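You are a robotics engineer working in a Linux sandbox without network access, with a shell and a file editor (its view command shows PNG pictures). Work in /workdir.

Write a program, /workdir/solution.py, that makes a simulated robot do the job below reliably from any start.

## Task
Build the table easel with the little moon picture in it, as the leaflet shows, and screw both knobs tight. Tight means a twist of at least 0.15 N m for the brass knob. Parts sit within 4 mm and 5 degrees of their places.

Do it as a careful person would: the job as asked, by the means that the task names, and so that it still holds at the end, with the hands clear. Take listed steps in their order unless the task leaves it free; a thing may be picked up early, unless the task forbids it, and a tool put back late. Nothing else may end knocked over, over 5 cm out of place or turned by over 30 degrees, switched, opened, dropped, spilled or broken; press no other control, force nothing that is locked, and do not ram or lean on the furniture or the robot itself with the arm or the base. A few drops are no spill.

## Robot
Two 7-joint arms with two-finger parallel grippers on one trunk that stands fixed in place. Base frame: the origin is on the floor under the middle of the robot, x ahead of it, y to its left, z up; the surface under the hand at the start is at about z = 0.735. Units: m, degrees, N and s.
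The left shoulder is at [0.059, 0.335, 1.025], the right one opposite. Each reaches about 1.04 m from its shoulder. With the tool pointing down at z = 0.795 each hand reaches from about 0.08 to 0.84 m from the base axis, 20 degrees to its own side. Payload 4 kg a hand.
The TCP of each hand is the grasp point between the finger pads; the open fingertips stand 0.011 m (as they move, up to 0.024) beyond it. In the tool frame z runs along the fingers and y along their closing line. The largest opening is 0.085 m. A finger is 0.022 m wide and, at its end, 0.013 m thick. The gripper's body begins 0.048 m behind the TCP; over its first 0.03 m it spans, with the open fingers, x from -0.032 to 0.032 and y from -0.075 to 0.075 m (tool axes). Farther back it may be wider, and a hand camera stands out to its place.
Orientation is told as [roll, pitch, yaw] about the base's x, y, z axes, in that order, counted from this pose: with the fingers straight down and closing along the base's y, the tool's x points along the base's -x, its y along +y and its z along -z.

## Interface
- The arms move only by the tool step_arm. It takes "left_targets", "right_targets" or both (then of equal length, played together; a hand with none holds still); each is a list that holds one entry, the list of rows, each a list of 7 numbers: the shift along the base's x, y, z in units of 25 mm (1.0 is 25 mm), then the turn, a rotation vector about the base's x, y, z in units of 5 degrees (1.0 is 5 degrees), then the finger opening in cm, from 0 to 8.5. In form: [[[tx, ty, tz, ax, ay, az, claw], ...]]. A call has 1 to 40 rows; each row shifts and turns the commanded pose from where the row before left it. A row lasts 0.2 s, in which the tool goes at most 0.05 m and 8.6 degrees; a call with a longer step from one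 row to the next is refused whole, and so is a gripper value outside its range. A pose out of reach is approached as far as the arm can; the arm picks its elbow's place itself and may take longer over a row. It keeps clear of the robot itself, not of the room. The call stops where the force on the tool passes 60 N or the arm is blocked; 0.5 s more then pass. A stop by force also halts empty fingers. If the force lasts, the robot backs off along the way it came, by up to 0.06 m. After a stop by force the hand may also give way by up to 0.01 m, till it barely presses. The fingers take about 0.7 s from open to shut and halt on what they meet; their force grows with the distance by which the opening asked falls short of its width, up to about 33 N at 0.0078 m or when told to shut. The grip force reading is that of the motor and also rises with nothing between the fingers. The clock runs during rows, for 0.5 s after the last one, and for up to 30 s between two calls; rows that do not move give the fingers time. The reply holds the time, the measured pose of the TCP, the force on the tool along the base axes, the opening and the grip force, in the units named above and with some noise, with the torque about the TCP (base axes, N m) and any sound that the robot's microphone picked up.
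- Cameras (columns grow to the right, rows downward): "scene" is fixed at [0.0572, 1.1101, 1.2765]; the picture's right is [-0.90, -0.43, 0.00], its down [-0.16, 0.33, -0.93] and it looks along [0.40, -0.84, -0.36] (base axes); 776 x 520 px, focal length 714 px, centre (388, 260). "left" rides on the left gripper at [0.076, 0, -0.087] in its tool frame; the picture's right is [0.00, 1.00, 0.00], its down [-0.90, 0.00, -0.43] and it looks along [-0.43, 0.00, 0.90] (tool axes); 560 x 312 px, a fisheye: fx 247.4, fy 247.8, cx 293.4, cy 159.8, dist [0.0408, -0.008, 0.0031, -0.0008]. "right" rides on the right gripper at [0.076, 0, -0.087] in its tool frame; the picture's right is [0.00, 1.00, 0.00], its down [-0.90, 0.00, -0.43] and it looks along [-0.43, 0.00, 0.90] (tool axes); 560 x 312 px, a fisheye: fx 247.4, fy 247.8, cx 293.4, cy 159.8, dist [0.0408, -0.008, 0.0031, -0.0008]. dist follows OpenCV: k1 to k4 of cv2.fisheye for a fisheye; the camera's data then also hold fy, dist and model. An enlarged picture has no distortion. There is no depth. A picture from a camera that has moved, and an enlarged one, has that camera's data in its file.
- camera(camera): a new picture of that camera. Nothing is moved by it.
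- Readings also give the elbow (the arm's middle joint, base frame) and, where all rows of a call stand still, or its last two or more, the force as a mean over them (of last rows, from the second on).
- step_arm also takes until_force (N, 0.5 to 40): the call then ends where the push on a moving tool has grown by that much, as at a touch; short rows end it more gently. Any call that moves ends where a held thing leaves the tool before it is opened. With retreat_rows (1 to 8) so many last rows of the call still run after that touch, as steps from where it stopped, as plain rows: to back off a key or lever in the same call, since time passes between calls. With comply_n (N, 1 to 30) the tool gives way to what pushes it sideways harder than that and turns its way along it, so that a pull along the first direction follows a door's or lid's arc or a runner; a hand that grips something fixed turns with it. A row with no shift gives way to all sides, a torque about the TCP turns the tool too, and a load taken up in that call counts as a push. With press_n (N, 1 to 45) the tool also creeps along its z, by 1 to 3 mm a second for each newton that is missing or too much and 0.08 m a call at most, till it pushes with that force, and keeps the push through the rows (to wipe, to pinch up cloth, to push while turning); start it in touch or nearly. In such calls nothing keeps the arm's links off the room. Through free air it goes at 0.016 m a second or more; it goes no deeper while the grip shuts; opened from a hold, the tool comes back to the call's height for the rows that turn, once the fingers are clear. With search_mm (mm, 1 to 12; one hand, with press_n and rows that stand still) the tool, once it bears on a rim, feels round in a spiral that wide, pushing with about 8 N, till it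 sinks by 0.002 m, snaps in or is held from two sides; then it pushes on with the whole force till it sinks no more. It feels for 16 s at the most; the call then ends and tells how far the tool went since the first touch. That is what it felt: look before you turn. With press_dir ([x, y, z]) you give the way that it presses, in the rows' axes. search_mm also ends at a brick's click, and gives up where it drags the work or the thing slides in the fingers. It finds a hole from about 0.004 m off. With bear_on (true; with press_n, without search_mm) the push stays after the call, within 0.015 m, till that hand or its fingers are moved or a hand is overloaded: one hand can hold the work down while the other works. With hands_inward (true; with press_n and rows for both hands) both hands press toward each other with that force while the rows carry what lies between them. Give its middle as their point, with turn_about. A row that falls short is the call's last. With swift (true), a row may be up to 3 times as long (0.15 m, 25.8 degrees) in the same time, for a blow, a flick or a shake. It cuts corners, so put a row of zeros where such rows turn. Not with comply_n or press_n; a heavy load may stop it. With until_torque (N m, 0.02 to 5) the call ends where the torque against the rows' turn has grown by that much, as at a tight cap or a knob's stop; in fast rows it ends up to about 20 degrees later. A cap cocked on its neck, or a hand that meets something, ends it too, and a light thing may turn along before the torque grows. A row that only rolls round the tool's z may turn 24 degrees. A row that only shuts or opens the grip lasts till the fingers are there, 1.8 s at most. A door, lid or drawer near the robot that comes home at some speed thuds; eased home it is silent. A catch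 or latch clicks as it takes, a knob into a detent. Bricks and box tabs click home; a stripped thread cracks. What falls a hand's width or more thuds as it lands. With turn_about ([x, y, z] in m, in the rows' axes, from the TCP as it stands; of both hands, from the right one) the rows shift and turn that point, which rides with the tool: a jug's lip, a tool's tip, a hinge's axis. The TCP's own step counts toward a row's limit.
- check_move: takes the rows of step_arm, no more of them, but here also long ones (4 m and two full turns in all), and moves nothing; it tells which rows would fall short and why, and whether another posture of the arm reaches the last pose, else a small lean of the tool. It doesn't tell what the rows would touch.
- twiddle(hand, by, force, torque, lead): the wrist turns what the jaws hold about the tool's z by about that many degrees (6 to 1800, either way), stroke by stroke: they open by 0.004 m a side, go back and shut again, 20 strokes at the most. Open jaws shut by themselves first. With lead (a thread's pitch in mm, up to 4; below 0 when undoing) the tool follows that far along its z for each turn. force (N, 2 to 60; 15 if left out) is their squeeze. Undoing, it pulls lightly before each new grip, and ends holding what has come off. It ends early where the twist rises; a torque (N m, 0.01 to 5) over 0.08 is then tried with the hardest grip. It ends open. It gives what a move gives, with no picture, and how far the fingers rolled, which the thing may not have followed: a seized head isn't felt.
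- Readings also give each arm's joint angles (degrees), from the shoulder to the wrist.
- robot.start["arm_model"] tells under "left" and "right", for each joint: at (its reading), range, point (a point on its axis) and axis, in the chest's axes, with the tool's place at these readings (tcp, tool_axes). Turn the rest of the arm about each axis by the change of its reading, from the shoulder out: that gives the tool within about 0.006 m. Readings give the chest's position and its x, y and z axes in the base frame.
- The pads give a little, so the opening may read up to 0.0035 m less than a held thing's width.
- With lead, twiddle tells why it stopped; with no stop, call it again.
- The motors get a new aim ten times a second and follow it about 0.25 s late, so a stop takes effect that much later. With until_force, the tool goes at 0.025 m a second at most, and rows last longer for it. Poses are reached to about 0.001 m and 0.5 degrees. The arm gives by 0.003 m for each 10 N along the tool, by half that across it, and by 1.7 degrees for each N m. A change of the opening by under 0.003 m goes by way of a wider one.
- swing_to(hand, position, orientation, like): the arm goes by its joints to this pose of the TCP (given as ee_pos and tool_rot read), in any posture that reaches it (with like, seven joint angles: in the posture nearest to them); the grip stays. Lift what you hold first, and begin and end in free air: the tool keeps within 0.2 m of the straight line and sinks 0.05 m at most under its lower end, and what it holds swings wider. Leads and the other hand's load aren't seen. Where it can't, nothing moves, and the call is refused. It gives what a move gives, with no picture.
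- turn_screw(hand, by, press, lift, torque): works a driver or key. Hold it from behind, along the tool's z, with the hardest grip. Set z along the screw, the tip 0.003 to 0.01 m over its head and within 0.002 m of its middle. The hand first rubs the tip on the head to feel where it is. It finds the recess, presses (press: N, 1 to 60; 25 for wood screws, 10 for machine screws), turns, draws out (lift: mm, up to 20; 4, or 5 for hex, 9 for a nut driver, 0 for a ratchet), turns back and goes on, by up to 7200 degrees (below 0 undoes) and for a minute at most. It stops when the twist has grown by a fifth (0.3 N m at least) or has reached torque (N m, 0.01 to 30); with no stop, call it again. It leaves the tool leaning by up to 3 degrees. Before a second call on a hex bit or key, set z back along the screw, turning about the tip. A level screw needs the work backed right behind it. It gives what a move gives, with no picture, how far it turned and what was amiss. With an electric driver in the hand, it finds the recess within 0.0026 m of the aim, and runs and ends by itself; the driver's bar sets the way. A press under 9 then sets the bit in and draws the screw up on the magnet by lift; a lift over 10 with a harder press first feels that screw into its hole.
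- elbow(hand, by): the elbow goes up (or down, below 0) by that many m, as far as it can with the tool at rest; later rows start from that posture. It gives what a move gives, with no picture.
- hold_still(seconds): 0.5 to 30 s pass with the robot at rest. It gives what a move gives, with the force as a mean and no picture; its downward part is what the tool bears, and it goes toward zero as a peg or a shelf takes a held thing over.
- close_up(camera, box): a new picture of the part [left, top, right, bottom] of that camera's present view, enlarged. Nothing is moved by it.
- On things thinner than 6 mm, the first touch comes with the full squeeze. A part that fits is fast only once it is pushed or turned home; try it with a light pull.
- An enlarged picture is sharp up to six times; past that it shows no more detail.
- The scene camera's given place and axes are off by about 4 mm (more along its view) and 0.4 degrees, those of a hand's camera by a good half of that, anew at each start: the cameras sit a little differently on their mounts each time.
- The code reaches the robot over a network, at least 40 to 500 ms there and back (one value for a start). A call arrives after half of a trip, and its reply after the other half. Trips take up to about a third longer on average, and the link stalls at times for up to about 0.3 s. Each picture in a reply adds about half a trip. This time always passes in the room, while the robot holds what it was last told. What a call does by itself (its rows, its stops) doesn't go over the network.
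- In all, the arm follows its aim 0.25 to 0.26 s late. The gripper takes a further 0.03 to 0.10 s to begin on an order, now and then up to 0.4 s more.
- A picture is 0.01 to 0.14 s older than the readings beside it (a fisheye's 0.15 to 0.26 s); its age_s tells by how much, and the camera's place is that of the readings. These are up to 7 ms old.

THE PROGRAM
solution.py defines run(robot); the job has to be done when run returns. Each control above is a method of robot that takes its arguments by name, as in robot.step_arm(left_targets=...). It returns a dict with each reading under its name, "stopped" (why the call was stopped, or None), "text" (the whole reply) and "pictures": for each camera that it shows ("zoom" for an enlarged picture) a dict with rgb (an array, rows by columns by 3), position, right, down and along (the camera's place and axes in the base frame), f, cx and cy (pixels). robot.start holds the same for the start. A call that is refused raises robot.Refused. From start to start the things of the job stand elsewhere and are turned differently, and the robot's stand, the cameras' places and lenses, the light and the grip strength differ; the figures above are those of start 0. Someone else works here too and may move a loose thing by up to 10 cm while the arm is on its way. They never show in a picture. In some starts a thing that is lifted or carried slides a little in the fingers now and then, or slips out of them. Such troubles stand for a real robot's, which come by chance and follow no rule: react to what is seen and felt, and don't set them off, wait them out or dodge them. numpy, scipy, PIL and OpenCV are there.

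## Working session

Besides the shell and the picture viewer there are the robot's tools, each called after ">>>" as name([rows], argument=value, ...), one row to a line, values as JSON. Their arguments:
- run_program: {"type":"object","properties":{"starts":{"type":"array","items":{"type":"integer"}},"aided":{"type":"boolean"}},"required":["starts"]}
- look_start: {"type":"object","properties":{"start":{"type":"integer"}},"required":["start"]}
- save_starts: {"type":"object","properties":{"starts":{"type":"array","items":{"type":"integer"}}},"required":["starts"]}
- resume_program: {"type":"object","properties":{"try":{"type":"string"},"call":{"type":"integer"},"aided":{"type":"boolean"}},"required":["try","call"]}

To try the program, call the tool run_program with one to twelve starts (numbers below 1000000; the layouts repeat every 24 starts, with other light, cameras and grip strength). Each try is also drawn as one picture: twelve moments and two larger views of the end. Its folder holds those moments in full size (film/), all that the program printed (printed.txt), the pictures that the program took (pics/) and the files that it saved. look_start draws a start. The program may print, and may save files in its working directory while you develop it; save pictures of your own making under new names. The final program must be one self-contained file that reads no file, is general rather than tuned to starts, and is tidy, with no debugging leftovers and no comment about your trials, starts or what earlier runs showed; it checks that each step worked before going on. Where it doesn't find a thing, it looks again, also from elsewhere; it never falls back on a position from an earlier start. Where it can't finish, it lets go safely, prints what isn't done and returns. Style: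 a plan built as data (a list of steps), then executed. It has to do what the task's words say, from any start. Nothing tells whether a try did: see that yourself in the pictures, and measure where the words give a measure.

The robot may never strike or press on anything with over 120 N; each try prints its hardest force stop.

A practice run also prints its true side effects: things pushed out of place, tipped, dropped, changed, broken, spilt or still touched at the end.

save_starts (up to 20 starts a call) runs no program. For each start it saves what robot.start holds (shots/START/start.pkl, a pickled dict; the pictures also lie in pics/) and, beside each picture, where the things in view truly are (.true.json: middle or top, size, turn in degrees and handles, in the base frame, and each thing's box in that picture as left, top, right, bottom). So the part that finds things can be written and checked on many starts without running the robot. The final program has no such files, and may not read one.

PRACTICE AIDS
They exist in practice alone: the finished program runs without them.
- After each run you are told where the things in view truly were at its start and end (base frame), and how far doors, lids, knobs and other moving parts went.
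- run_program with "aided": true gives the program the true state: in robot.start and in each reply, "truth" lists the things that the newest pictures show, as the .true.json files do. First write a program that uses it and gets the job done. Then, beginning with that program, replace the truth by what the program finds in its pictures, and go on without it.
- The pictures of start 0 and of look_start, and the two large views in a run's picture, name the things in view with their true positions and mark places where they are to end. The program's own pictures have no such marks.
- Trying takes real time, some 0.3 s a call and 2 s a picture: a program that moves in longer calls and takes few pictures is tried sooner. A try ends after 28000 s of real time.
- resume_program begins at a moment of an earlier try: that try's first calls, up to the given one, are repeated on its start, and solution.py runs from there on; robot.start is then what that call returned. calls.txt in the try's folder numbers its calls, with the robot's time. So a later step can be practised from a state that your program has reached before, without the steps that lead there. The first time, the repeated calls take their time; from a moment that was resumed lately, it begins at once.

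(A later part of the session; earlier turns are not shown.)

```bash
cd /workdir; for r in runs/02[3-9]_* runs/03*; do n=$(grep -c "slipped out" $r/trace.txt); if [ $n -gt 0 ]; then echo "$r: $(grep -A40 'slipped out' $r/trace.txt | grep 'slipped out\|anyhow' | sed -e 's/!! TROUBLE the//' -e 's/slipped out of the fingers/OUT/' -e 's/anyhow//' -e 's/\[[0-9., ]*\]//g' -e 's/np\.//g' -e 's/cpu.*//' -e 's#/drive/order##' | awk '{$1=$1};1' | tr '\n' ';' | cut -c1-520) | $(grep '^!!' $r/trace.txt | tail -1 | cut -c12-50)"; fi; done; ls -d runs/02[3-9]_* runs/03* | wc -l; cat dev/kst.py
```

```text
runs/025_start28: mast OUT mount/carry_out/go/travel;knob OUT mount/pick_up/pick_up; | the left arm did not get through mount/
runs/026_start25: mast OUT mount/carry_out/go/travel; | the knob is not in sight screw_tight/re
runs/026_start32: knob OUT mount/carry_out/go/travel; | the knob is no longer where it was moun
runs/026_start41: ledge OUT mount/carry_out/push_home/feel; | the ledge is not in sight mount/review/
runs/026_start43: mast OUT mount/pick_up/pick_up;ledge OUT mount/pick_up/pick_up;ledge OUT mount/carry_out/go/travel; | the ledge is not in sight mount/review/
runs/028_start24: mast OUT mount/carry_out/go/travel;mast ('(489.4 201.3 745.3 | -91.2 88.5 -83.4)', 0, False_, );mast ('(493.9 200.9 743.2 | -103.4 89.1 -95.3)', 0, True_, );top bar OUT mount/carry_out/go/travel;top bar ('(544.2 -144.8 736.0 | 3.4 -0.4 -73.0)', 0, True_, );top bar ('(544.0 -144.9 734.9 | -0.1 -0.1 -72.6)', 0, True_, );knob OUT mount/pick_up/pick_up;knob ('(503.5 296.9 747.1 | -175.4 -3.6 179.7)', 2, False_, );knob ('(502.6 296.8 736.4 | 0.9 5.3 36.8)', 0, False_, ); | the knob slipped out of the fingers mou
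runs/028_start25: mast OUT mount/pick_up/pick_up;mast ('(356.5 101.6 741.8 | -84.0 88.3 -84.4)', 0, True_, );mast ('(357.1 102.4 743.5 | -60.6 89.9 -61.0)', 0, True_, );ledge OUT mount/carry_out/go/travel;ledge ('(415.8 -209.7 748.5 | -178.6 -0.8 163.7)', 2, False_, );ledge ('(415.4 -210.5 734.8 | 0.1 -0.0 -16.5)', 0, True_, ); | the ledge slipped out of the fingers mo
runs/028_start28: mast OUT mount/pick_up/pick_up;mast ('(504.8 19.1 741.9 | 96.3 89.2 106.9)', 0, True_, );mast ('(504.2 19.2 743.1 | -80.4 89.0 -69.6)', 0, True_, );ledge OUT mount/carry_out/go/travel;ledge ('(563.2 -156.4 732.7 | 2.7 -1.4 -5.9)', 0, False_, );ledge ('(562.8 -158.7 734.2 | -0.4 -0.4 -5.3)', 0, True_, ); | CRASH Traceback (most recent call last)
runs/028_start32: mast OUT mount/carry_out/go/travel;mast ('(495.1 140.7 739.8 | -93.2 88.3 -59.5)', 0, False_, );mast ('(494.5 141.0 742.6 | -92.6 89.1 -58.9)', 0, True_, );knob OUT mount/pick_up/pick_up;knob ('(461.4 307.9 728.7 | 4.3 1.5 119.8)', 0, False_, );knob ('(462.9 309.2 748.0 | 179.9 1.2 36.4)', 2, False_, ); | there is no way to move the knob mount/
runs/028_start41: mast OUT mount/pick_up/pick_up;mast ('(398.6 64.2 742.6 | 89.0 87.6 93.3)', 0, True_, );mast ('(398.3 63.4 742.8 | 174.2 89.7 178.6)', 0, True_, ); | CRASH Traceback (most recent call last)
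runs/029_start49: top bar OUT mount/carry_out/go/travel;top bar ('(378.2 -351.6 737.2 | -0.5 -1.0 -15.6)', 0, False_, );top bar ('(378.3 -351.4 734.7 | 0.2 -0.1 -15.6)', 0, True_, ); | the knob does not sit down on the bar s
runs/029_start50: ledge OUT mount/carry_out/go/travel;ledge ('(714.0 -76.6 734.7 | 0.9 0.0 68.5)', 0, True_, );ledge ('(714.1 -76.5 734.4 | 0.1 -0.1 68.5)', 0, True_, );ledge OUT mount/carry_out/go/travel;ledge ('(733.4 -11.9 752.7 | -156.1 0.8 76.3)', 2, False_, );ledge ('(733.6 -11.5 752.2 | -155.0 0.4 76.4)', 2, False_, ); | there is no way to move the ledge mount
runs/029_start53: mast OUT mount/carry/set_down/travel;mast ('(538.1 231.8 742.2 | -134.6 88.1 -130.2)', 0, True_, );mast ('(537.7 233.0 742.7 | -60.7 89.7 -55.8)', 0, True_, );ledge OUT mount/carry_out/go/travel;ledge ('(814.3 314.6 792.6 | -88.7 12.0 114.9)', 2, False_, );ledge False;ledge False;ledge False;ledge False;ledge False; | the ledge is not in sight mount/review/
runs/029_start54: ledge OUT mount/carry_out/go/travel;ledge ('(656.6 -161.8 735.9 | 2.3 0.4 144.1)', 0, True_, );ledge ('(656.8 -160.5 734.4 | 1.4 0.0 144.1)', 0, True_, ); | the ledge slipped out of the fingers mo
runs/029_start56: knob OUT mount/pick_up/pick_up;knob ('(456.5 306.6 745.0 | 3.0 79.1 11.0)', 1, False_, );knob ('(461.5 308.9 750.5 | 179.4 1.9 169.3)', 2, False_, ); | the knob is no longer where it was moun
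runs/029_start59: knob OUT mount/carry/set_down/go/travel;knob ('(663.6 126.4 749.6 | -178.9 -0.5 -179.4)', 2, False_, );knob ('(663.9 125.3 735.6 | 0.1 0.6 -3.1)', 0, True_, ); | the knob slipped out of the fingers mou
runs/029_start65: mast OUT mount/carry_out/go/travel;mast ('(399.3 62.2 742.0 | 75.5 89.6 79.3)', 0, True_, );mast ('(399.4 62.4 742.0 | -84.3 89.6 -80.4)', 0, True_, );ledge OUT mount/carry_out/push_home/feel;ledge ('(453.7 -35.2 784.2 | -9.3 -0.1 -165.5)', 0, False_, );ledge ('(454.0 -35.3 783.7 | -9.0 -0.1 -165.7)', 0, False_, );top bar OUT mount/carry_out/go/travel;top bar ('(471.2 -125.9 742.4 | 12.1 -1.3 160.1)', 0, False_, );top bar ('(471.1 -126.8 742.9 | 13.5 -1.2 160.0)', 0, False_, ); | there is no way to move the top bar mou
runs/030_start83: ledge OUT mount/pick_up/pick_up;ledge ('(567.0 -148.7 735.0 | 1.4 0.1 -3.2)', 0, True_, );ledge ('(567.1 -148.8 734.6 | 0.7 -0.1 -3.5)', 0, True_, ); | the ledge slipped out of the fingers mo
49
"""stress: kst.py SEED  -> layout SEED%20, one part moved (SEED<1000) or fallen over (SEED>=1000) just before its step"""
from kin import *
def test(seed):
    s=seed%20; dice=np.random.default_rng(seed)
    r=Fake(pickle.load(open(f'/workdir/shots/{s}/start.pkl','rb'))); w=r.work=Workplace(r); w.note=[]; t0=time.time()
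    setup(w,layout(s)); tries=Counter()
    shape=[MAST,LEDGE,PICTURE,BAR,KNOB,BASE][dice.integers(6)] if seed<1000 else [LEDGE,BAR,KNOB,KNOB][dice.integers(4)]
    done=False; what=''
    while (st:=first(st for st in PLAN if not st.done(w))) and tries[st.words]<6:
        if not done and (st.arguments==(shape,) or (shape is BASE and st.arguments==(MAST,))):
            done=True; c=[p for p in w.all(shape) if p.place is None]; p=c[dice.integers(len(c))]; p=p.carrier or p
            for _ in range(300):
                k=dice.integers(1,len(shape.rests)) if seed>=1000 else 0
                if k and shape is not KNOB and k>3: continue
                d=dice.uniform(.03,.1) if not k else dice.uniform(0,.06); a=dice.uniform(0,360); c=p.middle*(1,1,0)+apply(spin(Z,a),d*X)
                st0=p.shape.laid(p.pose)[1] if not k else on_table(0,0,dice.uniform(0,360))@shape.rests[k][1]
                pose=frame(c)@spin(Z,dice.uniform(-30,30))@frame(-apply(st0,p.shape.middle)*(1,1,0))@st0
                b=w.load(p).at(pose)
                if b.gap(w.solids(p)+w.room.at(shift(z=-.02)))>.003 and b.corners()[...,0].min()>w.edge: p.pose=pose; what='%s k%d (%d,%d)'%(p.shape.name,k,*p.middle[:2]*1e3); break
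        tries[st.words]+=1
        try: st.action(w,*st.arguments)
        except Trouble as e: w.note.append('[%s]'%e)
    print(seed,what,'FAIL' if st else 'ok',' '.join(n for n in w.note if '*' in n or '[' in n or 'LOW' in n)[:200],'cpu%d'%(time.time()-t0),flush=True); return w
if __name__=='__main__':
    for s in sys.argv[1:]: test(int(s))
```

```bash
cd /workdir; cat dev/kin.py; cat dev/kall.sh; head -20 dev/lib.py
```

```text
import lib
from lib import *
from ds import *
import traceback,os
G=lib.__dict__
def layout(s):
    T={}
    for f in glob.glob(f'/workdir/shots/{s}/pics/*.true.json'):
        for t in json.load(open(f))['things']: T[(t['name'],tuple(t['centre']))]=t
    if s in STARTS:
        for t in load(s)[1]:
            if not any(k[0]==t['name'] and np.linalg.norm(np.subtract(k[1],t['centre']))<.01 for k in T): T[(t['name'],tuple(t['centre']))]=t
    return list(T.values())
NM={'easel base':(BASE,(0,.016,0)),'little moon picture':(PICTURE,(0,0,0)),'easel ledge':(LEDGE,(0,-.0075,0)),'easel top bar':(BAR,(0,-.0075,0)),'easel mast':(MAST,(0,0,.09)),'brass knob':(KNOB,(0,0,0))}
class Fake:
    class Refused(Exception): pass
    def __init__(s,start):
        s.start=start; s.arms={n:Arm(n,start) for n in('left','right')}; s.clock=0; s.swings=s.elbows=0; s.want=0.014
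    def reply(s):
        r={'stopped':None,'text':''}
        for n,a in s.arms.items():
            r.update({n+'_ee_pos':a.pose[:3,3],n+'_tool_rot':Rotation.from_matrix((a.pose@DOWN)[:3,:3]).as_euler('xyz',degrees=True),n+'_joint angles':a.joints,n+'_gripper_width':a.width,n+'_ft_force':np.zeros(3),n+'_wrist_torque':np.zeros(3)})
        return r
    def step_arm(s,left_targets=None,right_targets=None,**o):
        for n,t in(('left',left_targets),('right',right_targets)):
            if not t: continue
            a=s.arms[n]; assert len(t[0])<=40
            for r in t[0]:
                assert np.linalg.norm(r[:3])<=2 and np.linalg.norm(r[3:6])*5<=(24 if abs(unit(np.array(r[3:6]))@a.pose[:3,2])>.9999 else 8.6),r
                g=frame(a.pose[:3,3]+np.array(r[:3])*.025,rodrigues(np.radians(r[3:6])*5)@a.pose[:3,:3])
                a.joints=a.step(a.joints,g)
                if (a.joints<a.limits[:,0]-2).any() or (a.joints>a.limits[:,1]+2).any() or a.slack(g)<-.003: print('   !! falls short',n,a.joints.round(),round(a.slack(g),3))
                a.pose=g; a.width=max(r[6]/100,s.want if r[6]<=0.71 else 0); s.clock+=.2
        s.clock+=.8; return s.reply()
    def swing_to(s,hand,position,orientation,like):
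        a=s.arms[hand]; a.joints=np.array(like); a.pose=frame(position,Rotation.from_euler('xyz',orientation,degrees=True).as_matrix())@DOWN
        for g in glide(a.forward(a.joints)[0],a.pose,step=.01,angle=2): a.joints=a.step(a.joints,g)
        if os.environ.get('V'): print(hand,a.joints.round(),round(a.droop(a.joints)))
        pass; s.swings+=1; s.clock+=3; return s.reply()
    def elbow(s,hand,by):
        a=s.arms[hand]
        if by<0:
            z=a.forward(a.joints)[2][3,2]+by; goal=a.forward(a.joints)[0]; sg=-a.side*int(os.environ.get('SIDE',1))
            while a.forward(a.joints)[2][3,2]>z:
                _,axes,points=a.forward(a.joints); sp=3*np.linalg.svd(np.hstack([cross(axes,goal[:3,3]-points),axes]).T)[2][-1]
                a.joints=a.step(a.joints,goal,max(sp,-sp,key=lambda w:sg*a.droop(a.joints+w)))
            if hand=='left': s.work.note.append('LOW%d'%a.droop(a.joints))
        else: a.joints=a.lifted(a.joints)
        s.clock+=2; s.elbows+=1; return s.reply()
    def twiddle(s,**k): s.clock+=10; return s.reply()
class DV:
    def __init__(s,arm): s.pose=arm.pose@HAND_CAMERA
    def shows(s,p,b): return np.ones(len(p))
def setup(work,T,jig=None):
    leaf=[t for t in T if t['name']=='leaflet'][0]; work.edge=0.3065+round((leaf['centre'][0]-.32-.3065)/.05)*.05
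    work.leaflet=LEAFLET.boxes.at(on_table(leaf['centre'][0]-.095,leaf['centre'][1],leaf['yaw']))
    work.room=TABLE.boxes.at(on_table(work.edge,0,0))+work.leaflet.grown(.004)
    for t in T:
        c=t['centre']
        if t['name'] in NM:
            sh,off=NM[t['name']]; work.parts.append(Part(sh,on_table(c[0],c[1],t['yaw']+(90 if sh is MAST else 0))@sh.rest@shift(*-np.array(off))))
        elif 'foot_top_z' in t and t['name'] not in('leaflet','picture holder'):
            work.room+=Boxes([on_table(c[0],c[1],t['yaw'])],[(t['size'][0]/2+.012,t['size'][1]/2+.012,t['foot_top_z'][1]-TABLE_Z+.02)])
    find_holder(work,[])
    if jig: jig(work)
    for arm in work.arms:
        work.go(arm,viewpoint(np.array([0.55,0.22*arm.side,TABLE_Z]),0.45,0,0,90*arm.side)); work.go(arm,viewpoint(np.array([0.5,0.25*arm.side,TABLE_Z]),0.45,0,0,180))
    for arm in work.arms:
        arm.park=G['park_pose'](work,arm) if 'park_pose' in G else viewpoint(np.array([work.edge+0.15,0.28*arm.side,TABLE_Z]),0.45,-45*arm.side,12,180); work.park(arm)
Workplace.picture=lambda self,arm,subjects=():DV(arm)
Workplace.refit=lambda self,*a,**k:True
G['support']=lambda *a,**k:(1,1)
G['overhang']=lambda *a:0
G['confirm']=lambda work,arm,part,in_base,views:setattr(part,'local',in_base) or True
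G['has_moved']=G['lies_elsewhere']=lambda *a:False
def _rd(work,arm,seated):
    for k in range(2): regrip(work,arm,seated,-STROKE); roll(work,arm,STROKE-arm.wrist)
G['run_down']=_rd
_pick=pick_up
def pick(work,move):
    work.robot.want=move.grip.width; part=move.part
    p=part.pose@move.grip.pose; q=move.target@move.grip.pose
    work.note.append('%s:%s%d/%d'%(part.shape.name.split()[-1][:3],move.arm.name[0].upper(),np.degrees(np.arccos(-p[2,2].clip(-1,1))),np.degrees(np.arccos(-q[2,2].clip(-1,1))))+('' if move.place is not None else '*(%d,%d,%d)'%(*(move.target-part.pose)[:2,3]*1e3,angle_between(move.target,part.pose))))
    return _pick(work,move)
G['pick_up']=pick
_feel=Workplace.feel
def feel(self,arm,goal,force,pace=.005,**o):
    if pace==.0007: goal=goal@shift(z=-.006)
    return _feel(self,arm,goal,force,pace,**o) or (.006 if pace==.002 else 0)
Workplace.feel=feel
def sim(s,jig=None):
    r=Fake(pickle.load(open(f'/workdir/shots/{s}/start.pkl','rb'))); work=r.work=Workplace(r); work.note=[]; t0=time.time(); res='ok'; n=0
    try:
        setup(work,layout(s),jig)
        while (st:=first(st for st in PLAN if not st.done(work))):
            n+=1; st.action(work,*st.arguments)
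            if n>22: raise Trouble('loop')
        clear_hands(work)
    except Exception as e: res='FAIL %s <%s>'%(e,'/'.join(f.name for f in traceback.extract_tb(e.__traceback__)[1:]))
    print(s,res,' '.join(work.note),'sw%d el%d t%d cpu%d'%(r.swings,r.elbows,r.clock,time.time()-t0),flush=True); return work
if __name__=='__main__':
    for s in map(int,sys.argv[1:]): sim(s)
#!/bin/bash
export OMP_NUM_THREADS=1 OPENBLAS_NUM_THREADS=1
cd /workdir/dev; echo "${@:2}" | tr ' ' '\n' | xargs -P2 -I{} timeout ${TMO:-150} python3 $1 {} 2>&1 | cut -c1-330
import glob,sys,time,pickle
sys.path.insert(0,'/workdir/dev')
exec(compile(''.join(open(f).read() for f in sorted(glob.glob('/workdir/src/*.py'))),'/tmp/all.py','exec'))
open('/tmp/all.py','w').write(''.join(open(f).read() for f in sorted(glob.glob('/workdir/src/*.py'))))
np.set_printoptions(suppress=True,linewidth=200,precision=3)
def overlay(view,items,sc=1.0,blockers=Boxes()):
    im=np.ascontiguousarray((255*(view.image/255.)**.75).astype(np.uint8)[...,::-1]); im=cv2.resize(im,None,fx=sc,fy=sc)
    for shape,pose in items:
        if pose is None: continue
        p,al,m,w=match(shape,pose,view,blockers,2.4)
        for u,mm,ww in zip((view.project(p)+.5)*sc-.5,m,w):
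            cv2.circle(im,(int(u[0]*16),int(u[1]*16)),18,(255,0,0) if ww>.5 and abs(mm)<1.2 else (0,0,255),-1,cv2.LINE_AA,4)
    return im
def sheet(ims,cols,out='/tmp/m.png'):
    ims=list(ims)
    while len(ims)%cols: ims.append(ims[0]*0)
    cv2.imwrite(out,np.vstack([np.hstack(ims[i:i+cols]) for i in range(0,len(ims),cols)]))
```

```bash
cd /workdir/dev; cat > kfgen.py <<'E'
from kcp import *
import re
def settle(w,p,rest,x,y,yaw):
    sh=p.shape; others=w.solids(p); c=sh.middle
    def pose(r,q,z): return shift(x,y,z)@spin(Z,yaw)@spin(X,r)@spin(Y,q)@frame(-apply(rest,c))@rest
    def height(r,q):
        lo=TABLE_Z-sh.boxes.at(pose(r,q,0)).corners()[...,2].min()
        if sh.boxes.at(pose(r,q,lo)).gap(others)>0: return lo
        z=lo
        while z<lo+.08 and sh.boxes.at(pose(r,q,z)).gap(others)<=0: z+=.004
        a,b=z-.004,z
        for _ in range(6):
            m=(a+b)/2
            if sh.boxes.at(pose(r,q,m)).gap(others)>0: b=m
            else: a=m
        return b
    r=q=0; h=height(0,0)
    if sh is not KNOB:
      for st in (6,3,1.5):
        while True:
            o=min((height(r+a*st,q+b*st),r+a*st,q+b*st) for a in(-1,0,1) for b in(-1,0,1) if (a or b) and not (sh is MAST and abs(r+a*st)>20))
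            if o[0]<h-1e-4: h,r,q=o
            else: break
    return pose(r,q,h),r,q,h-TABLE_Z
cases=[]; dice=np.random.default_rng(0)
runs=[os.path.basename(d) for d in sorted(glob.glob('/workdir/runs/02[89]_*'))]
while len(cases)<72:
    r=runs[dice.integers(len(runs))]; shape=[MAST,LEDGE,BAR,KNOB][len(cases)%4]; ks={MAST:(3,4),LEDGE:(5,),BAR:(7,),KNOB:(8,10)}[shape]
    cps=[int(m[2]) for m in re.finditer(r'^== (\d+) .* call (\d+)',open(f'/workdir/runs/{r}/trace.txt').read(),re.M) if int(m[1]) in ks]
    if not cps: continue
    n=cps[dice.integers(len(cps))]; w=from_cp(r,n)
    if any(p.lost or p.carrier in w.arms for p in w.parts): continue
    p=[p for p in w.all(shape) if p.place is None][0]
    for _ in range(30):
        k=dice.choice({MAST:[0],LEDGE:[0,0,1],BAR:[0,0,1,2],KNOB:[0,1,2]}[shape])
        x,y,_z=apply(w.one(BASE).pose,(dice.uniform(-.12,.12),dice.uniform(-.1,.13),0)); yaw=heading(w.one(BASE).pose[:3,0])+180*dice.integers(2)+dice.normal(0,35)
        pose,a,b,h=settle(w,p,shape.rests[k][1],x,y,yaw); bx=shape.boxes.at(pose)
        if h<(.016 if shape is KNOB else .03) and max(abs(a),abs(b))<32 and bx.gap(w.room.at(shift(z=-.02)))>0 and x>w.edge+.02 and bx.gap(w.load(w.one(BASE)).at(w.one(BASE).pose))<.02:
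            cases.append((r,n,w.parts.index(p),pose,'%s k%d r%d p%d h%d base-rel(%d,%d,%d)'%(shape.name,k,a,b,h*1e3,*apply(inverse(w.one(BASE).pose),(x,y,0))[:2]*1e3,wrap(yaw-heading(w.one(BASE).pose[:3,0]))))); break
pickle.dump(cases,open('falls.pkl','wb'))
E
cat > kf.py <<'E'
from kcp import *
cases=pickle.load(open('/workdir/dev/falls.pkl','rb'))
def case(i):
    r,n,k,pose,what=cases[i]; w=from_cp(r,n); w.parts[k].put(pose,None); return w,w.parts[k],what
def test(i):
    w,p,what=case(i); t0=time.time(); res='FAIL'
    for _ in range(7):
        others=[q for q in w.all(p.shape) if q.place is None and q is not p]
        w.parts=[q for q in w.parts if q not in others]
        try: mount(w,p.shape)
        except Trouble as e: w.note.append('[%s]'%e); break
        if p.place is not None: res='ok'; break
    print(i,res,what,' '.join(w.note)[:130],'cpu%d'%(time.time()-t0),flush=True)
if __name__=='__main__':
    for s in sys.argv[1:]: test(int(s))
E
export OMP_NUM_THREADS=1; time python3 kfgen.py; time TMO=100 ./kall.sh kf.py $(seq 0 39) | sort -n | cut -c1-200
```

```text
0 ok mast k0 r-3 p-3 h26 base-rel(85,-92,136) mas:L22/65 cpu1
1 ok ledge k0 r-1 p-6 h15 base-rel(-90,54,12) led:R6/0*(64,-73,45) led:R0/10 cpu2
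2 FAIL top bar k0 r-18 p0 h18 base-rel(93,-48,-116) LOW-51 [there is no way to move the top bar] cpu1
3 ok knob k2 r0 p0 h9 base-rel(-106,-22,-166) kno:R27/62*(-84,-105,90) kno:R35/55*(-17,31,90) kno:R0/10 cpu14
4 ok mast k0 r-9 p-10 h22 base-rel(71,-46,164) mas:L17/65 cpu0
5 ok ledge k1 r-18 p0 h15 base-rel(106,-15,-77) led:L9/8*(-14,56,17) led:L8/8*(-20,20,0) led:L8/8*(5,3,44) led:L31/60*(-63,-24,90) led:L31/57*(123,105,90) led:L0/10 cpu64
6 ok top bar k1 r0 p0 h6 base-rel(-102,93,-150) bar:L29/59*(115,81,93) bar:L32/57*(61,-35,138) bar:L15/18 cpu9
7 FAIL knob k1 r0 p0 h12 base-rel(112,29,130) LOW-57 [there is no way to move the knob] cpu2
8 FAIL mast k0 r0 p0 h7 base-rel(-65,-71,-175) LOW-51 [there is no way to move the mast] cpu2
9 ok ledge k0 r0 p0 h17 base-rel(12,86,9) led:R15/15*(26,169,0) led:L0/10 cpu2
10 ok top bar k0 r0 p0 h12 base-rel(-20,91,-28) bar:L29/29*(67,157,0) bar:L0/10 cpu2
11 ok knob k2 r0 p0 h9 base-rel(-89,98,-3) kno:L35/55*(-4,128,90) kno:L28/62*(2,-11,90) kno:L0/10 cpu5
12 ok mast k0 r0 p-3 h12 base-rel(114,78,-18) mas:L22/75 cpu1
13 ok ledge k0 r0 p0 h16 base-rel(75,53,174) led:L14/14*(-5,108,0) led:L0/10 cpu2
14 FAIL top bar k0 r-16 p0 h17 base-rel(52,-60,172) LOW-50 [there is no way to move the top bar] cpu1
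15 FAIL knob k1 r0 p0 h12 base-rel(18,-54,-167) LOW-49 [there is no way to move the knob] cpu2
16 FAIL mast k0 r10 p6 h16 base-rel(-43,-56,-23) LOW-50 [there is no way to move the mast] cpu1
17 FAIL ledge k1 r-16 p0 h14 base-rel(110,-83,163) LOW-58 [there is no way to move the ledge] cpu4
18 ok top bar k0 r-1 p4 h18 base-rel(-6,109,19) bar:R4/10 cpu1
19 FAIL knob k1 r0 p0 h12 base-rel(-97,33,42) LOW-49 [there is no way to move the knob] cpu2
20 ok mast k0 r-15 p9 h20 base-rel(117,-57,-61) mas:L17/0*(-56,24,17) mas:L12/78 cpu3
21 ok ledge k0 r-1 p-4 h14 base-rel(-103,92,-13) led:R4/10 cpu1
22 ok top bar k2 r0 p0 h21 base-rel(48,88,36) bar:R0/0*(19,0,45) bar:R30/59*(-66,-88,93) bar:R75/75*(20,-20,0) bar:R45/45*(-10,0,45) bar:R75/18 cpu49
23 ok knob k1 r0 p0 h12 base-rel(100,11,15) kno:L35/35*(-9,24,0) kno:L35/54*(-42,-11,158) kno:L19/19*(-20,20,0) kno:R0/10 cpu13
24 ok mast k0 r0 p6 h15 base-rel(104,57,19) mas:L17/88 cpu1
25 ok ledge k0 r12 p-6 h21 base-rel(-110,63,-150) led:R26/29*(56,-184,46) led:R0/10 cpu2
26 ok top bar k2 r0 p0 h21 base-rel(7,87,109) bar:L29/59*(18,129,104) bar:R90/10 cpu3
27 ok knob k0 r0 p0 h9 base-rel(-25,74,157) kno:R50/50*(-5,-91,0) kno:R0/10 cpu3
28 ok mast k0 r0 p0 h7 base-rel(-80,103,10) mas:R11/68 cpu1
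29 ok ledge k0 r0 p3 h20 base-rel(-117,64,11) led:R3/10 cpu1
30 FAIL top bar k1 r-21 p0 h13 base-rel(-102,-43,143) LOW-50 [there is no way to move the top bar] cpu2
31 ok knob k1 r0 p0 h12 base-rel(-99,-17,166) kno:R35/35*(22,-16,0) kno:R35/54*(-22,-128,104) kno:R0/10 cpu11
32 ok mast k0 r0 p0 h7 base-rel(-73,117,-21) mas:L11/87 cpu1
33 ok ledge k0 r1 p6 h15 base-rel(43,92,152) led:R6/9 cpu1
34 ok top bar k2 r-1 p0 h21 base-rel(110,65,133) bar:L30/60*(-6,24,94) bar:R90/10 cpu3
35 ok knob k0 r0 p0 h9 base-rel(63,-74,-131) kno:L0/10 cpu1
36 ok mast k0 r0 p4 h15 base-rel(20,68,140) mas:L29/65 cpu1
37 ok ledge k0 r-19 p0 h12 base-rel(51,94,26) led:L19/0*(0,37,19) led:L0/10 cpu2
38 ok top bar k2 r0 p0 h21 base-rel(-74,-73,-152) bar:R0/0*(-37,-43,44) bar:R29/59*(-17,-148,104) bar:R32/57*(-33,-81,104) bar:R0/10 cpu7
39 FAIL knob k1 r0 p0 h12 base-rel(-33,46,166) LOW-51 [there is no way to move the knob] cpu1
real	0m12.301s
user	0m11.981s
sys	0m0.148s

real	2m12.524s
user	4m17.939s
sys	0m2.258s
```

```bash
cd /workdir/dev; cat > y2.py <<'E'
from kf import *
from why import *
for i in map(int,sys.argv[1:]):
    w,p,what=case(i)
    for a in w.arms: w.park(a); a.bounds=WIDE_JOINTS
    b=w.one(BASE).pose
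    print(i,what,'at',(p.middle*1e3).round(),'edge%d'%(w.edge*1e3),'base',(b[:2,3]*1e3).round(),round(heading(b[:3,0])),'holds',len(holds(w,p,SHIFTING_GRIPS[p.shape])),'covered',round(w.load(p).at(shift(z=0.008)@p.pose).gap(w.solids(p))*1e3,1))
    import io,contextlib
    s=io.StringIO()
    with contextlib.redirect_stdout(s): explain(w,p,SHIFTING_GRIPS[p.shape],[p.pose],[(0,0,0.01)],lifting(w,p,LIFT),n=0)
    for l in s.getvalue().split('\n'):
        if '{' in l:
            d=eval(l[l.index('{'):]); print('   ',l[:5],sorted(((v,k.replace('pick ','')) for k,v in d.items()),reverse=True)[:7])
E
OMP_NUM_THREADS=1 python3 y2.py 2 7 8 14 15 16 17 19 30 39 | cut -c1-260
```

```text
2 top bar k0 r-18 p0 h18 base-rel(93,-48,-116) at [557.  57. 753.] edge405 base [512. -38.] 91 holds 0 covered 4.0
    left  [(88, 'reach'), (23, 'strain'), (18, 'room+base+picture+ledge+mast'), (15, 'room+base+picture+ledge+mast+mast'), (8, 'room+knob'), (7, 'room'), (4, 'room+picture+ledge+mast')]
    right [(105, 'reach'), (19, 'room+base+picture+ledge+mast'), (16, 'room+base+picture+ledge+mast+mast'), (15, 'strain'), (4, 'room+arm+base+picture+ledge+mast'), (2, 'room+picture+ledge+mast'), (2, 'room+picture+ledge')]
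7 knob k1 r0 p0 h12 base-rel(112,29,130) at [426.  87. 747.] edge306 base [415. -28.] 70 holds 0 covered 17.9
    left  [(66, 'strain'), (57, 'reach'), (30, 'room+base'), (12, 'room'), (6, 'room+base+picture+ledge+mast'), (5, 'room+base+ledge'), (4, 'room+knob')]
    right [(76, 'reach'), (59, 'strain'), (28, 'room+base'), (17, 'room'), (7, 'room+base+picture+ledge+mast+mast'), (3, 'room+base+picture+ledge+mast'), (3, 'base+picture+ledge+top bar+mast')]
8 mast k0 r0 p0 h7 base-rel(-65,-71,-175) at [ 584. -106.  742.] edge405 base [512. -40.] 90 holds 0 covered 8.9
    left  [(10, 'room+base'), (8, 'reach'), (6, 'room')]
    right [(16, 'room+base'), (8, 'room')]
14 top bar k0 r-16 p0 h17 base-rel(52,-60,172) at [675. -12. 753.] edge505 base [614. -63.] 90 holds 0 covered 6.7
    left  [(126, 'reach'), (19, 'room+base+picture+ledge+mast'), (12, 'strain'), (4, 'room+base+picture+ledge+mast+mast'), (2, 'room+base+picture+ledge'), (2, 'room+base+ledge'), (1, 'room+ledge')]
    right [(117, 'reach'), (27, 'room+base+picture+ledge+mast'), (9, 'strain'), (6, 'room+base+picture+ledge'), (2, 'room+picture+ledge+mast'), (2, 'room+base+picture+ledge+mast+mast'), (2, 'room+base+ledge+mast')]
15 knob k1 r0 p0 h12 base-rel(18,-54,-167) at [619.  38. 747.] edge452 base [563.  21.] 87 holds 0 covered 18.0
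    left  [(143, 'reach'), (20, 'room+base+picture+ledge+mast'), (18, 'strain'), (4, 'room+base+picture+ledge'), (4, 'room+base+ledge+mast'), (2, 'room+base+picture+ledge+top bar+mast'), (2, 'room+base+picture+ledge+top bar')]
    right [(119, 'reach'), (41, 'room+base+picture+ledge+mast'), (16, 'strain'), (7, 'room+base+ledge+mast'), (6, 'room+base+picture+ledge'), (4, 'room+base+picture+ledge+top bar+mast'), (3, 'room+base')]
16 mast k0 r10 p6 h16 base-rel(-43,-56,-23) at [618. -45. 751.] edge454 base [561.  -2.] 90 holds 0 covered 7.8
    left  [(24, 'reach')]
    right [(10, 'reach'), (4, 'room'), (4, 'mast'), (4, 'base+mast'), (2, 'base')]
17 ledge k1 r-16 p0 h14 base-rel(110,-83,163) at [533.  49. 750.] edge304 base [419. -29.] 71 holds 0 covered 8.0
    left  [(86, 'reach'), (25, 'room'), (17, 'room+knob'), (12, 'strain'), (12, 'room+base+mast'), (11, 'room+picture'), (4, 'room+mast')]
    right [(106, 'reach'), (25, 'room'), (11, 'room+base+mast'), (9, 'strain'), (7, 'room+knob'), (6, 'room+base'), (3, 'room+mast')]
19 knob k1 r0 p0 h12 base-rel(-97,33,42) at [528. -99. 747.] edge454 base [561.  -1.] 90 holds 0 covered 4.0
    left  [(81, 'reach'), (54, 'strain'), (23, 'room+base'), (9, 'room+base+picture+ledge+mast+mast'), (8, 'room+base+picture+ledge+mast'), (7, 'room'), (6, 'room+base+picture+ledge+top bar+mast+mast')]
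    right [(89, 'reach'), (41, 'room+base'), (34, 'strain'), (12, 'room'), (8, 'room+base+ledge'), (6, 'room+base+picture+ledge+top bar+mast+mast'), (5, 'base+picture+ledge+top bar+mast')]
30 top bar k1 r-21 p0 h13 base-rel(-102,-43,143) at [706. -64. 749.] edge554 base [661.  38.] 91 holds 0 covered 7.5
    left  [(126, 'reach'), (13, 'room+base+picture+ledge+mast+mast'), (12, 'strain'), (5, 'room+base+picture+ledge+mast'), (3, 'room+base+ledge'), (2, 'room+base+picture+picture holder+ledge+mast+mast'), (2, 'room+base+picture+ledge')]
    right [(117, 'reach'), (11, 'strain'), (10, 'room+base+picture+ledge+mast'), (9, 'room+base+picture+ledge'), (7, 'room+base+picture+ledge+mast+mast'), (7, 'room'), (3, 'room+picture+ledge')]
39 knob k1 r0 p0 h12 base-rel(-33,46,166) at [528. 105. 747.] edge454 base [548.  51.] -17 holds 0 covered 6.7
    left  [(79, 'strain'), (70, 'reach'), (23, 'room+base'), (10, 'room+base+picture+ledge+mast'), (8, 'room+base+ledge'), (3, 'room+base+picture+ledge'), (2, 'room+mast')]
    right [(116, 'reach'), (24, 'room+base+ledge'), (18, 'strain'), (16, 'room+base'), (11, 'room+base+picture+ledge+mast'), (9, 'room+base+picture+ledge'), (2, 'room+base+picture+ledge+top bar+mast+knob')]
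```

```bash
cd /workdir; python3 - <<'E'
import sys; sys.path.insert(0,'dev'); from sub import sub
f='src/50_handling.py'
sub(f,'''    KNOB: knob_grips(),
}
''','''    KNOB: knob_grips(),
}
FOOT_GRIPS = pinches(np.eye(4), 0.026, [(x, y, 0) for x in (-0.066, 0.066) for y in (0.066, -0.036)], (90, -90),
                     (0, 20, -20, 35, -35, 50), low=0.0015, beyond=0.004)
''')
sub(f,'''def choose_move(work''','''def shifting_holds(work, part):
    """The ways to take hold of a part in order to set it down elsewhere; if need be, with the fingertips alone."""
    grips = SHIFTING_GRIPS[part.shape]
    return first(holds(work, part, [grip._replace(pose=grip.pose @ shift(z=-back)) for grip in grips])
                 for back in (0, 0.005)) or []


def choose_move(work''')
sub(f,'''ways_to_hold = ways_to_hold or holds(work, part, SHIFTING_GRIPS[part.shape])''','''ways_to_hold = ways_to_hold or shifting_holds(work, part)''')
sub(f,'''    turns = turns or ([0, 15, -15] if part.shape is HOLDER else [0, 45, -45, 90, -90, 180])
    ways_to_hold = holds(work, part, SHIFTING_GRIPS[part.shape])''','''    turns = turns or {HOLDER: [0, 15, -15], KNOB: [0, 90]}.get(part.shape, [0, 45, -45, 90, -90, 180])
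    ways_to_hold = shifting_holds(work, part)''')
sub(f,'''itertools.product(holds(work, part, SHIFTING_GRIPS[part.shape]), (90, -90))''','''itertools.product(shifting_holds(work, part), (90, -90))''')
sub(f,'''        if all(distance(pose, other) > 0.025 or angle_between(pose, other) > 10 for other in (part.pose, *taken)):''','''        apart = max(0.025, 0.3 * distance(pose, stance))
        if all(distance(pose, other) > apart or angle_between(pose, other) > 10 for other in (part.pose, *taken)):''')
sub(f,'''def lies_elsewhere(''','''def choose_slide(work, suits):
    """A move that slides the easel straight by one of its feet to a site where `suits()` holds, or None."""
    base = work.one(BASE)
    easel, ways_to_hold = work.load(base), holds(work, base, FOOT_GRIPS, 0.0)
    around = [part.boxes() for part in work.parts if not part.rides(base)] + [work.room.at(shift(z=-0.008))]
    margins = [min(0.005, easel.at(base.pose).gap(thing) - MM) for thing in around]

    def slide_to(site):
        site = shift(z=0.5 * MM) @ site
        if any(easel.at(base.pose + share * (site - base.pose)).gap(thing) < margin
               for share in np.linspace(0, 1, 15) for thing, margin in zip(around, margins)):
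            return None
        slides = [hold._replace(rise=[site @ inverse(base.pose)]) for hold in ways_to_hold]
        move = choose_move(work, base, slides, [site], [])
        with base.supposed_at(site):
            return move and suits() and move

    return first(map(slide_to, itertools.islice(free_sites(work, base, BASE.laid(base.pose)[1], [0]), 60)))


def lies_elsewhere(''')
sub(f,'''    pick_up(work, move)
    set_down(work, move.arm, move.grip, move.target)
''','''    """Set a part elsewhere. A move with no way down to its target is a slide, after which what leaned on it is sought."""
    part = move.part
    leaning = [other for other in work.loose() if other is not part and other.boxes().gap(work.load(part).at(part.pose)) < 3 * MM]
    pick_up(work, move)
    if move.way:
        set_down(work, move.arm, move.grip, move.target)
    else:
        release(work, move.arm, move.grip)
        part.pose = part.shape.laid(part.pose)[1]
    for other in leaning:
        other.lost = True
''')
f='src/70_mounting.py'
sub(f,'''    for fitting in FITTINGS.values():
        spots = [part.middle for part in work.all(fitting.shape)]
        arms''','''    for fitting in FITTINGS.values():
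        spots = [part.middle for part in work.all(fitting.shape) if part.place is None]
        if not spots:
            continue
        arms''')
sub(f,'''    built = BASE.boxes.at(base_pose)
''','''    built = work.load(work.one(BASE)).at(base_pose)
''')
sub(f,'''for place in far_first(fitting.places, base_pose, arms[0]):''','''for place in far_first(free_places(work, fitting.shape), base_pose, arms[0]):''')
sub(f,'''"""Whether, with the base where it is, each part can''','''"""Whether, with the base where it is, each loose part can''')
f='src/80_plan.py'
sub(f,'''    """The move that `choose` finds, or else one that clears the way for it; if need be, in less easy postures."""
''','''    """The move that `choose` finds, or else one that clears the way for it; if need be, in less easy postures."""
    def freed():
        with subject.supposed_at(subject.pose if subject.carrier else subject.shape.laid(subject.pose)[1]):
            return workable(work, 0.008) and choose()

''')
sub(f,'''        move = choose() or choose_clearing(work, subject, choose)
''','''        move = choose() or choose_clearing(work, subject, choose)
        if not move and bounds is WIDE_JOINTS and work.mounted(work.one(BASE)):
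            move = choose_slide(work, freed)
''')
E
cd dev; time TMO=200 ./kall.sh kf.py 2 7 8 14 15 16 17 19 30 39 | sort -n | cut -c1-240;  OMP_NUM_THREADS=1 python3 kcp.py 029_start50 281;OMP_NUM_THREADS=1 python3 kcp.py 029_start52 400; OMP_NUM_THREADS=1 python3 kcp.py 029_start65 319
```

```text
2 ok top bar k0 r-18 p0 h18 base-rel(93,-48,-116) bar:L18/0*(20,47,17) bar:L0/10 cpu2
7 ok knob k1 r0 p0 h12 base-rel(112,29,130) bas:R20/20*(18,-30,0) kno:L35/35*(-29,-6,0) kno:L28/62*(-8,76,93) kno:L0/10 cpu24
8 ok mast k0 r0 p0 h7 base-rel(-65,-71,-175) mas:R0/0*(36,-107,90) mas:R0/90 cpu2
14 FAIL top bar k0 r-16 p0 h17 base-rel(52,-60,172) LOW-50 [there is no way to move the top bar] cpu1
15 FAIL knob k1 r0 p0 h12 base-rel(18,-54,-167) LOW-49 [there is no way to move the knob] cpu3
16 FAIL mast k0 r10 p6 h16 base-rel(-43,-56,-23) LOW-50 [there is no way to move the mast] cpu1
17 FAIL ledge k1 r-16 p0 h14 base-rel(110,-83,163) LOW-58 [there is no way to move the ledge] cpu7
19 ok knob k1 r0 p0 h12 base-rel(-97,33,42) bas:R35/35*(19,21,0) kno:R62/27*(-50,-54,90) kno:R0/10 cpu8
30 ok top bar k1 r-21 p0 h13 base-rel(-102,-43,143) bar:R36/60*(-110,-129,114) bar:R45/45*(84,-90,90) bar:R0/10 cpu4
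39 FAIL knob k1 r0 p0 h12 base-rel(-33,46,166) LOW-51 [there is no way to move the knob] cpu3
FAIL LOW-51 [there is no way to move the ledge] LOW-51 [there is no way to move the ledge] LOW-51 [there is no way to move the ledge] LOW-51 [there is no way to move the ledge] cpu17
ok bas:L20/20*(-16,25,0) kno:L0/10 hol:R50/50*(52,-32,0) cpu17
FAIL LOW-53 [there is no way to move the top bar] LOW-53 [there is no way to move the top bar] LOW-53 [there is no way to move the top bar] LOW-53 [there is no way to move the top bar] cpu13
real	0m33.460s
user	1m2.886s
sys	0m0.446s
```

```bash
cd /workdir/dev; cat > y3.py <<'E'
from kf import *
from why import *
import io,contextlib
def brief(w,p,grips,rise):
    s=io.StringIO()
    with contextlib.redirect_stdout(s): explain(w,p,grips,[p.pose],[(0,0,0.01)],rise,n=0)
    for l in s.getvalue().split('\n'):
        if '{' in l:
            d=eval(l[l.index('{'):]); print('   ',l[:5],sorted(((v,k.replace('pick ','')) for k,v in d.items()),reverse=True)[:7])
def dbg(w,p):
    for a in w.arms: w.park(a); a.bounds=WIDE_JOINTS
    base=w.one(BASE); b=base.pose
    H=holds(w,base,FOOT_GRIPS,0.0)
    print('edge%d'%(w.edge*1e3),'base',(b[:2,3]*1e3).round(),round(heading(b[:3,0])),'part',(p.middle*1e3).round(),'foot holds',len(H),'cover',round(w.load(base).at(shift(z=0.008)@b).gap(w.solids(base))*1e3,1))
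    if not H: brief(w,base,FOOT_GRIPS,[np.eye(4)])
    log=[]
    def suits():
        with p.supposed_at(p.shape.laid(p.pose)[1]):
            log.append('(%d,%d)%s%s'%(*(base.pose-b)[:2,3]*1e3,'W' if workable(w,.008) else '','H' if shifting_holds(w,p) else ''))
    choose_slide(w,suits); print('   ',' '.join(log))
for i in sys.argv[1:]:
    if ':' in i:
        r,n=i.split(':'); w=from_cp(r,int(n)); p=[q for q in w.parts if q.shape in FITTINGS and q.place is None and (not q.shape.lies_flat(q.pose))][0]
    else: w,p,what=case(int(i))
    print(i,end=' '); dbg(w,p)
E
OMP_NUM_THREADS=1 python3 y3.py 14 15 16 17 39 029_start50:281 029_start65:319 | cut -c1-420
```

```text
14 edge505 base [614. -63.] 90 part [675. -12. 753.] foot holds 0 cover -7.9
    left  [(20, 'reach'), (13, 'self'), (8, 'static ok'), (7, 'top bar')]
    right [(16, 'self'), (16, 'reach'), (7, 'top bar'), (7, 'static ok'), (2, 'strain')]
    
15 edge452 base [563.  21.] 87 part [619.  38. 747.] foot holds 14 cover 18.0
    (-3,38)W
16 edge454 base [561.  -2.] 90 part [618. -45. 751.] foot holds 0 cover -7.8
    left  [(14, 'static ok'), (14, 'reach'), (11, 'self'), (7, 'mast'), (2, 'strain')]
    right [(14, 'static ok'), (12, 'self'), (12, 'reach'), (7, 'mast'), (2, 'strain'), (1, 'room+mast')]
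    
17 edge304 base [419. -29.] 71 part [533.  49. 750.] foot holds 0 cover -5.8
    left  [(21, 'self'), (13, 'strain'), (7, 'reach'), (3, 'static ok'), (3, 'ledge'), (1, 'room+ledge')]
    right [(22, 'self'), (8, 'static ok'), (8, 'ledge'), (4, 'room'), (3, 'room+ledge'), (2, 'strain'), (1, 'reach')]
    
39 edge454 base [548.  51.] -17 part [528. 105. 747.] foot holds 8 cover 6.7
    
029_start50:281 edge557 base [664.  38.] 91 part [725.  -9. 750.] foot holds 0 cover -7.9
    left  [(20, 'reach'), (15, 'self'), (7, 'static ok'), (5, 'ledge'), (1, 'strain')]
    right [(22, 'reach'), (11, 'self'), (8, 'static ok'), (7, 'ledge')]
    
029_start65:319 edge355 base [454. -34.] -166 part [ 475. -117.  753.] foot holds 0 cover -7.6
    left  [(16, 'self'), (12, 'reach'), (6, 'top bar'), (4, 'static ok'), (3, 'strain'), (3, 'room'), (2, 'arm+top bar')]
    right [(21, 'self'), (12, 'top bar'), (6, 'room'), (3, 'static ok'), (3, 'room+top bar'), (2, 'arm'), (1, 'reach')]
    
```

```bash
cd /workdir; python3 - <<'E'
import sys; sys.path.insert(0,'dev'); from sub import sub
f='src/50_handling.py'
s=open(f).read(); a=s.index('def choose_slide'); b=s.index('def lies_elsewhere')
s=s[:a]+'''def choose_slide(work, suits):
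    """A move that slides the easel by one of its feet, along an arc, to a site where `suits()` holds; or None."""
    base = work.one(BASE)
    easel, ways_to_hold = work.load(base).at(base.pose), holds(work, base, FOOT_GRIPS, 0.0)
    around = [part.boxes() for part in work.parts if not part.rides(base)] + [work.room.at(shift(z=-0.008))]
    margins = [min(0.004, easel.gap(thing) - MM) for thing in around]

    def slide_to(site):
        whole_way = logm(site @ inverse(base.pose)).real
        arc = [expm(share * whole_way) for share in np.linspace(0, 1, 11)[1:]]
        if any(easel.at(change).gap(thing) < margin for change in arc for thing, margin in zip(around, margins)):
            return None
        move = choose_move(work, base, [hold._replace(rise=arc) for hold in ways_to_hold], [site], [])
        with base.supposed_at(site):
            return move and suits() and move

    sites = free_sites(work, base, BASE.laid(base.pose)[1], (0, 30, -30, 60, -60, 90, -90)) if ways_to_hold else ()
    return first(slide_to(shift(z=0.5 * MM) @ site) for site in itertools.islice(sites, 300))


'''+s[b:]
open(f,'w').write(s)
sub(f,"load.at(shift(z=0.008) @ part.pose)","load.at(shift(z=min(height, 0.008)) @ part.pose)")
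sub('src/10_geometry.py',"from scipy.spatial.transform","from scipy.linalg import expm, logm\nfrom scipy.spatial.transform")
E
cd dev; OMP_NUM_THREADS=1 python3 y3.py 14 15 16 17 39 029_start50:281 029_start65:319 | cut -c1-420
```

```text
14 edge505 base [614. -63.] 90 part [675. -12. 753.] foot holds 15 cover -7.9
    (-1,-117)H (18,-118)H (-1,-177)H (-1,-257)H
15 edge452 base [563.  21.] 87 part [619.  38. 747.] foot holds 14 cover 18.0
    (-3,38)W (17,-23)W (17,40)W (17,80)W (17,120)WH (17,180)WH (17,-243)WH
16 edge454 base [561.  -2.] 90 part [618. -45. 751.] foot holds 28 cover -7.8
    (0,61)W (20,43)W (0,101)W (20,83)W (21,84)W (20,123)W (61,104)W (21,124)W (3,105)W (0,201)W (20,183)W (21,184)W (3,165)W (20,263)W
17 edge304 base [419. -29.] 71 part [533.  49. 750.] foot holds 11 cover -5.8
    (12,-11)WH (12,50)WH (12,28)WH (12,-91)WH (12,110)WH (13,111)W (52,170)WH (13,171)WH (73,171)W
39 edge454 base [548.  51.] -17 part [528. 105. 747.] foot holds 8 cover 6.7
    (16,-7)WH (16,-47)WH (34,-7)WH (16,-87)WH (34,32)W (34,-47)WH (16,-127)WH (34,-87)WH (34,-127)WH (16,-187)WH (34,-187)WH (36,-267)WH (34,-287)WH (16,-387)WH (34,-427)WH
029_start50:281 edge557 base [664.  38.] 91 part [725.  -9. 750.] foot holds 15 cover -7.9
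    (20,63)H (20,103)H (0,121)H (40,143)H
029_start65:319 edge355 base [454. -34.] -166 part [ 475. -117.  753.] foot holds 7 cover -7.6
    (30,51)WH (30,91)WH (29,72)WH (29,112)WH (28,113)WH (69,112)WH
```

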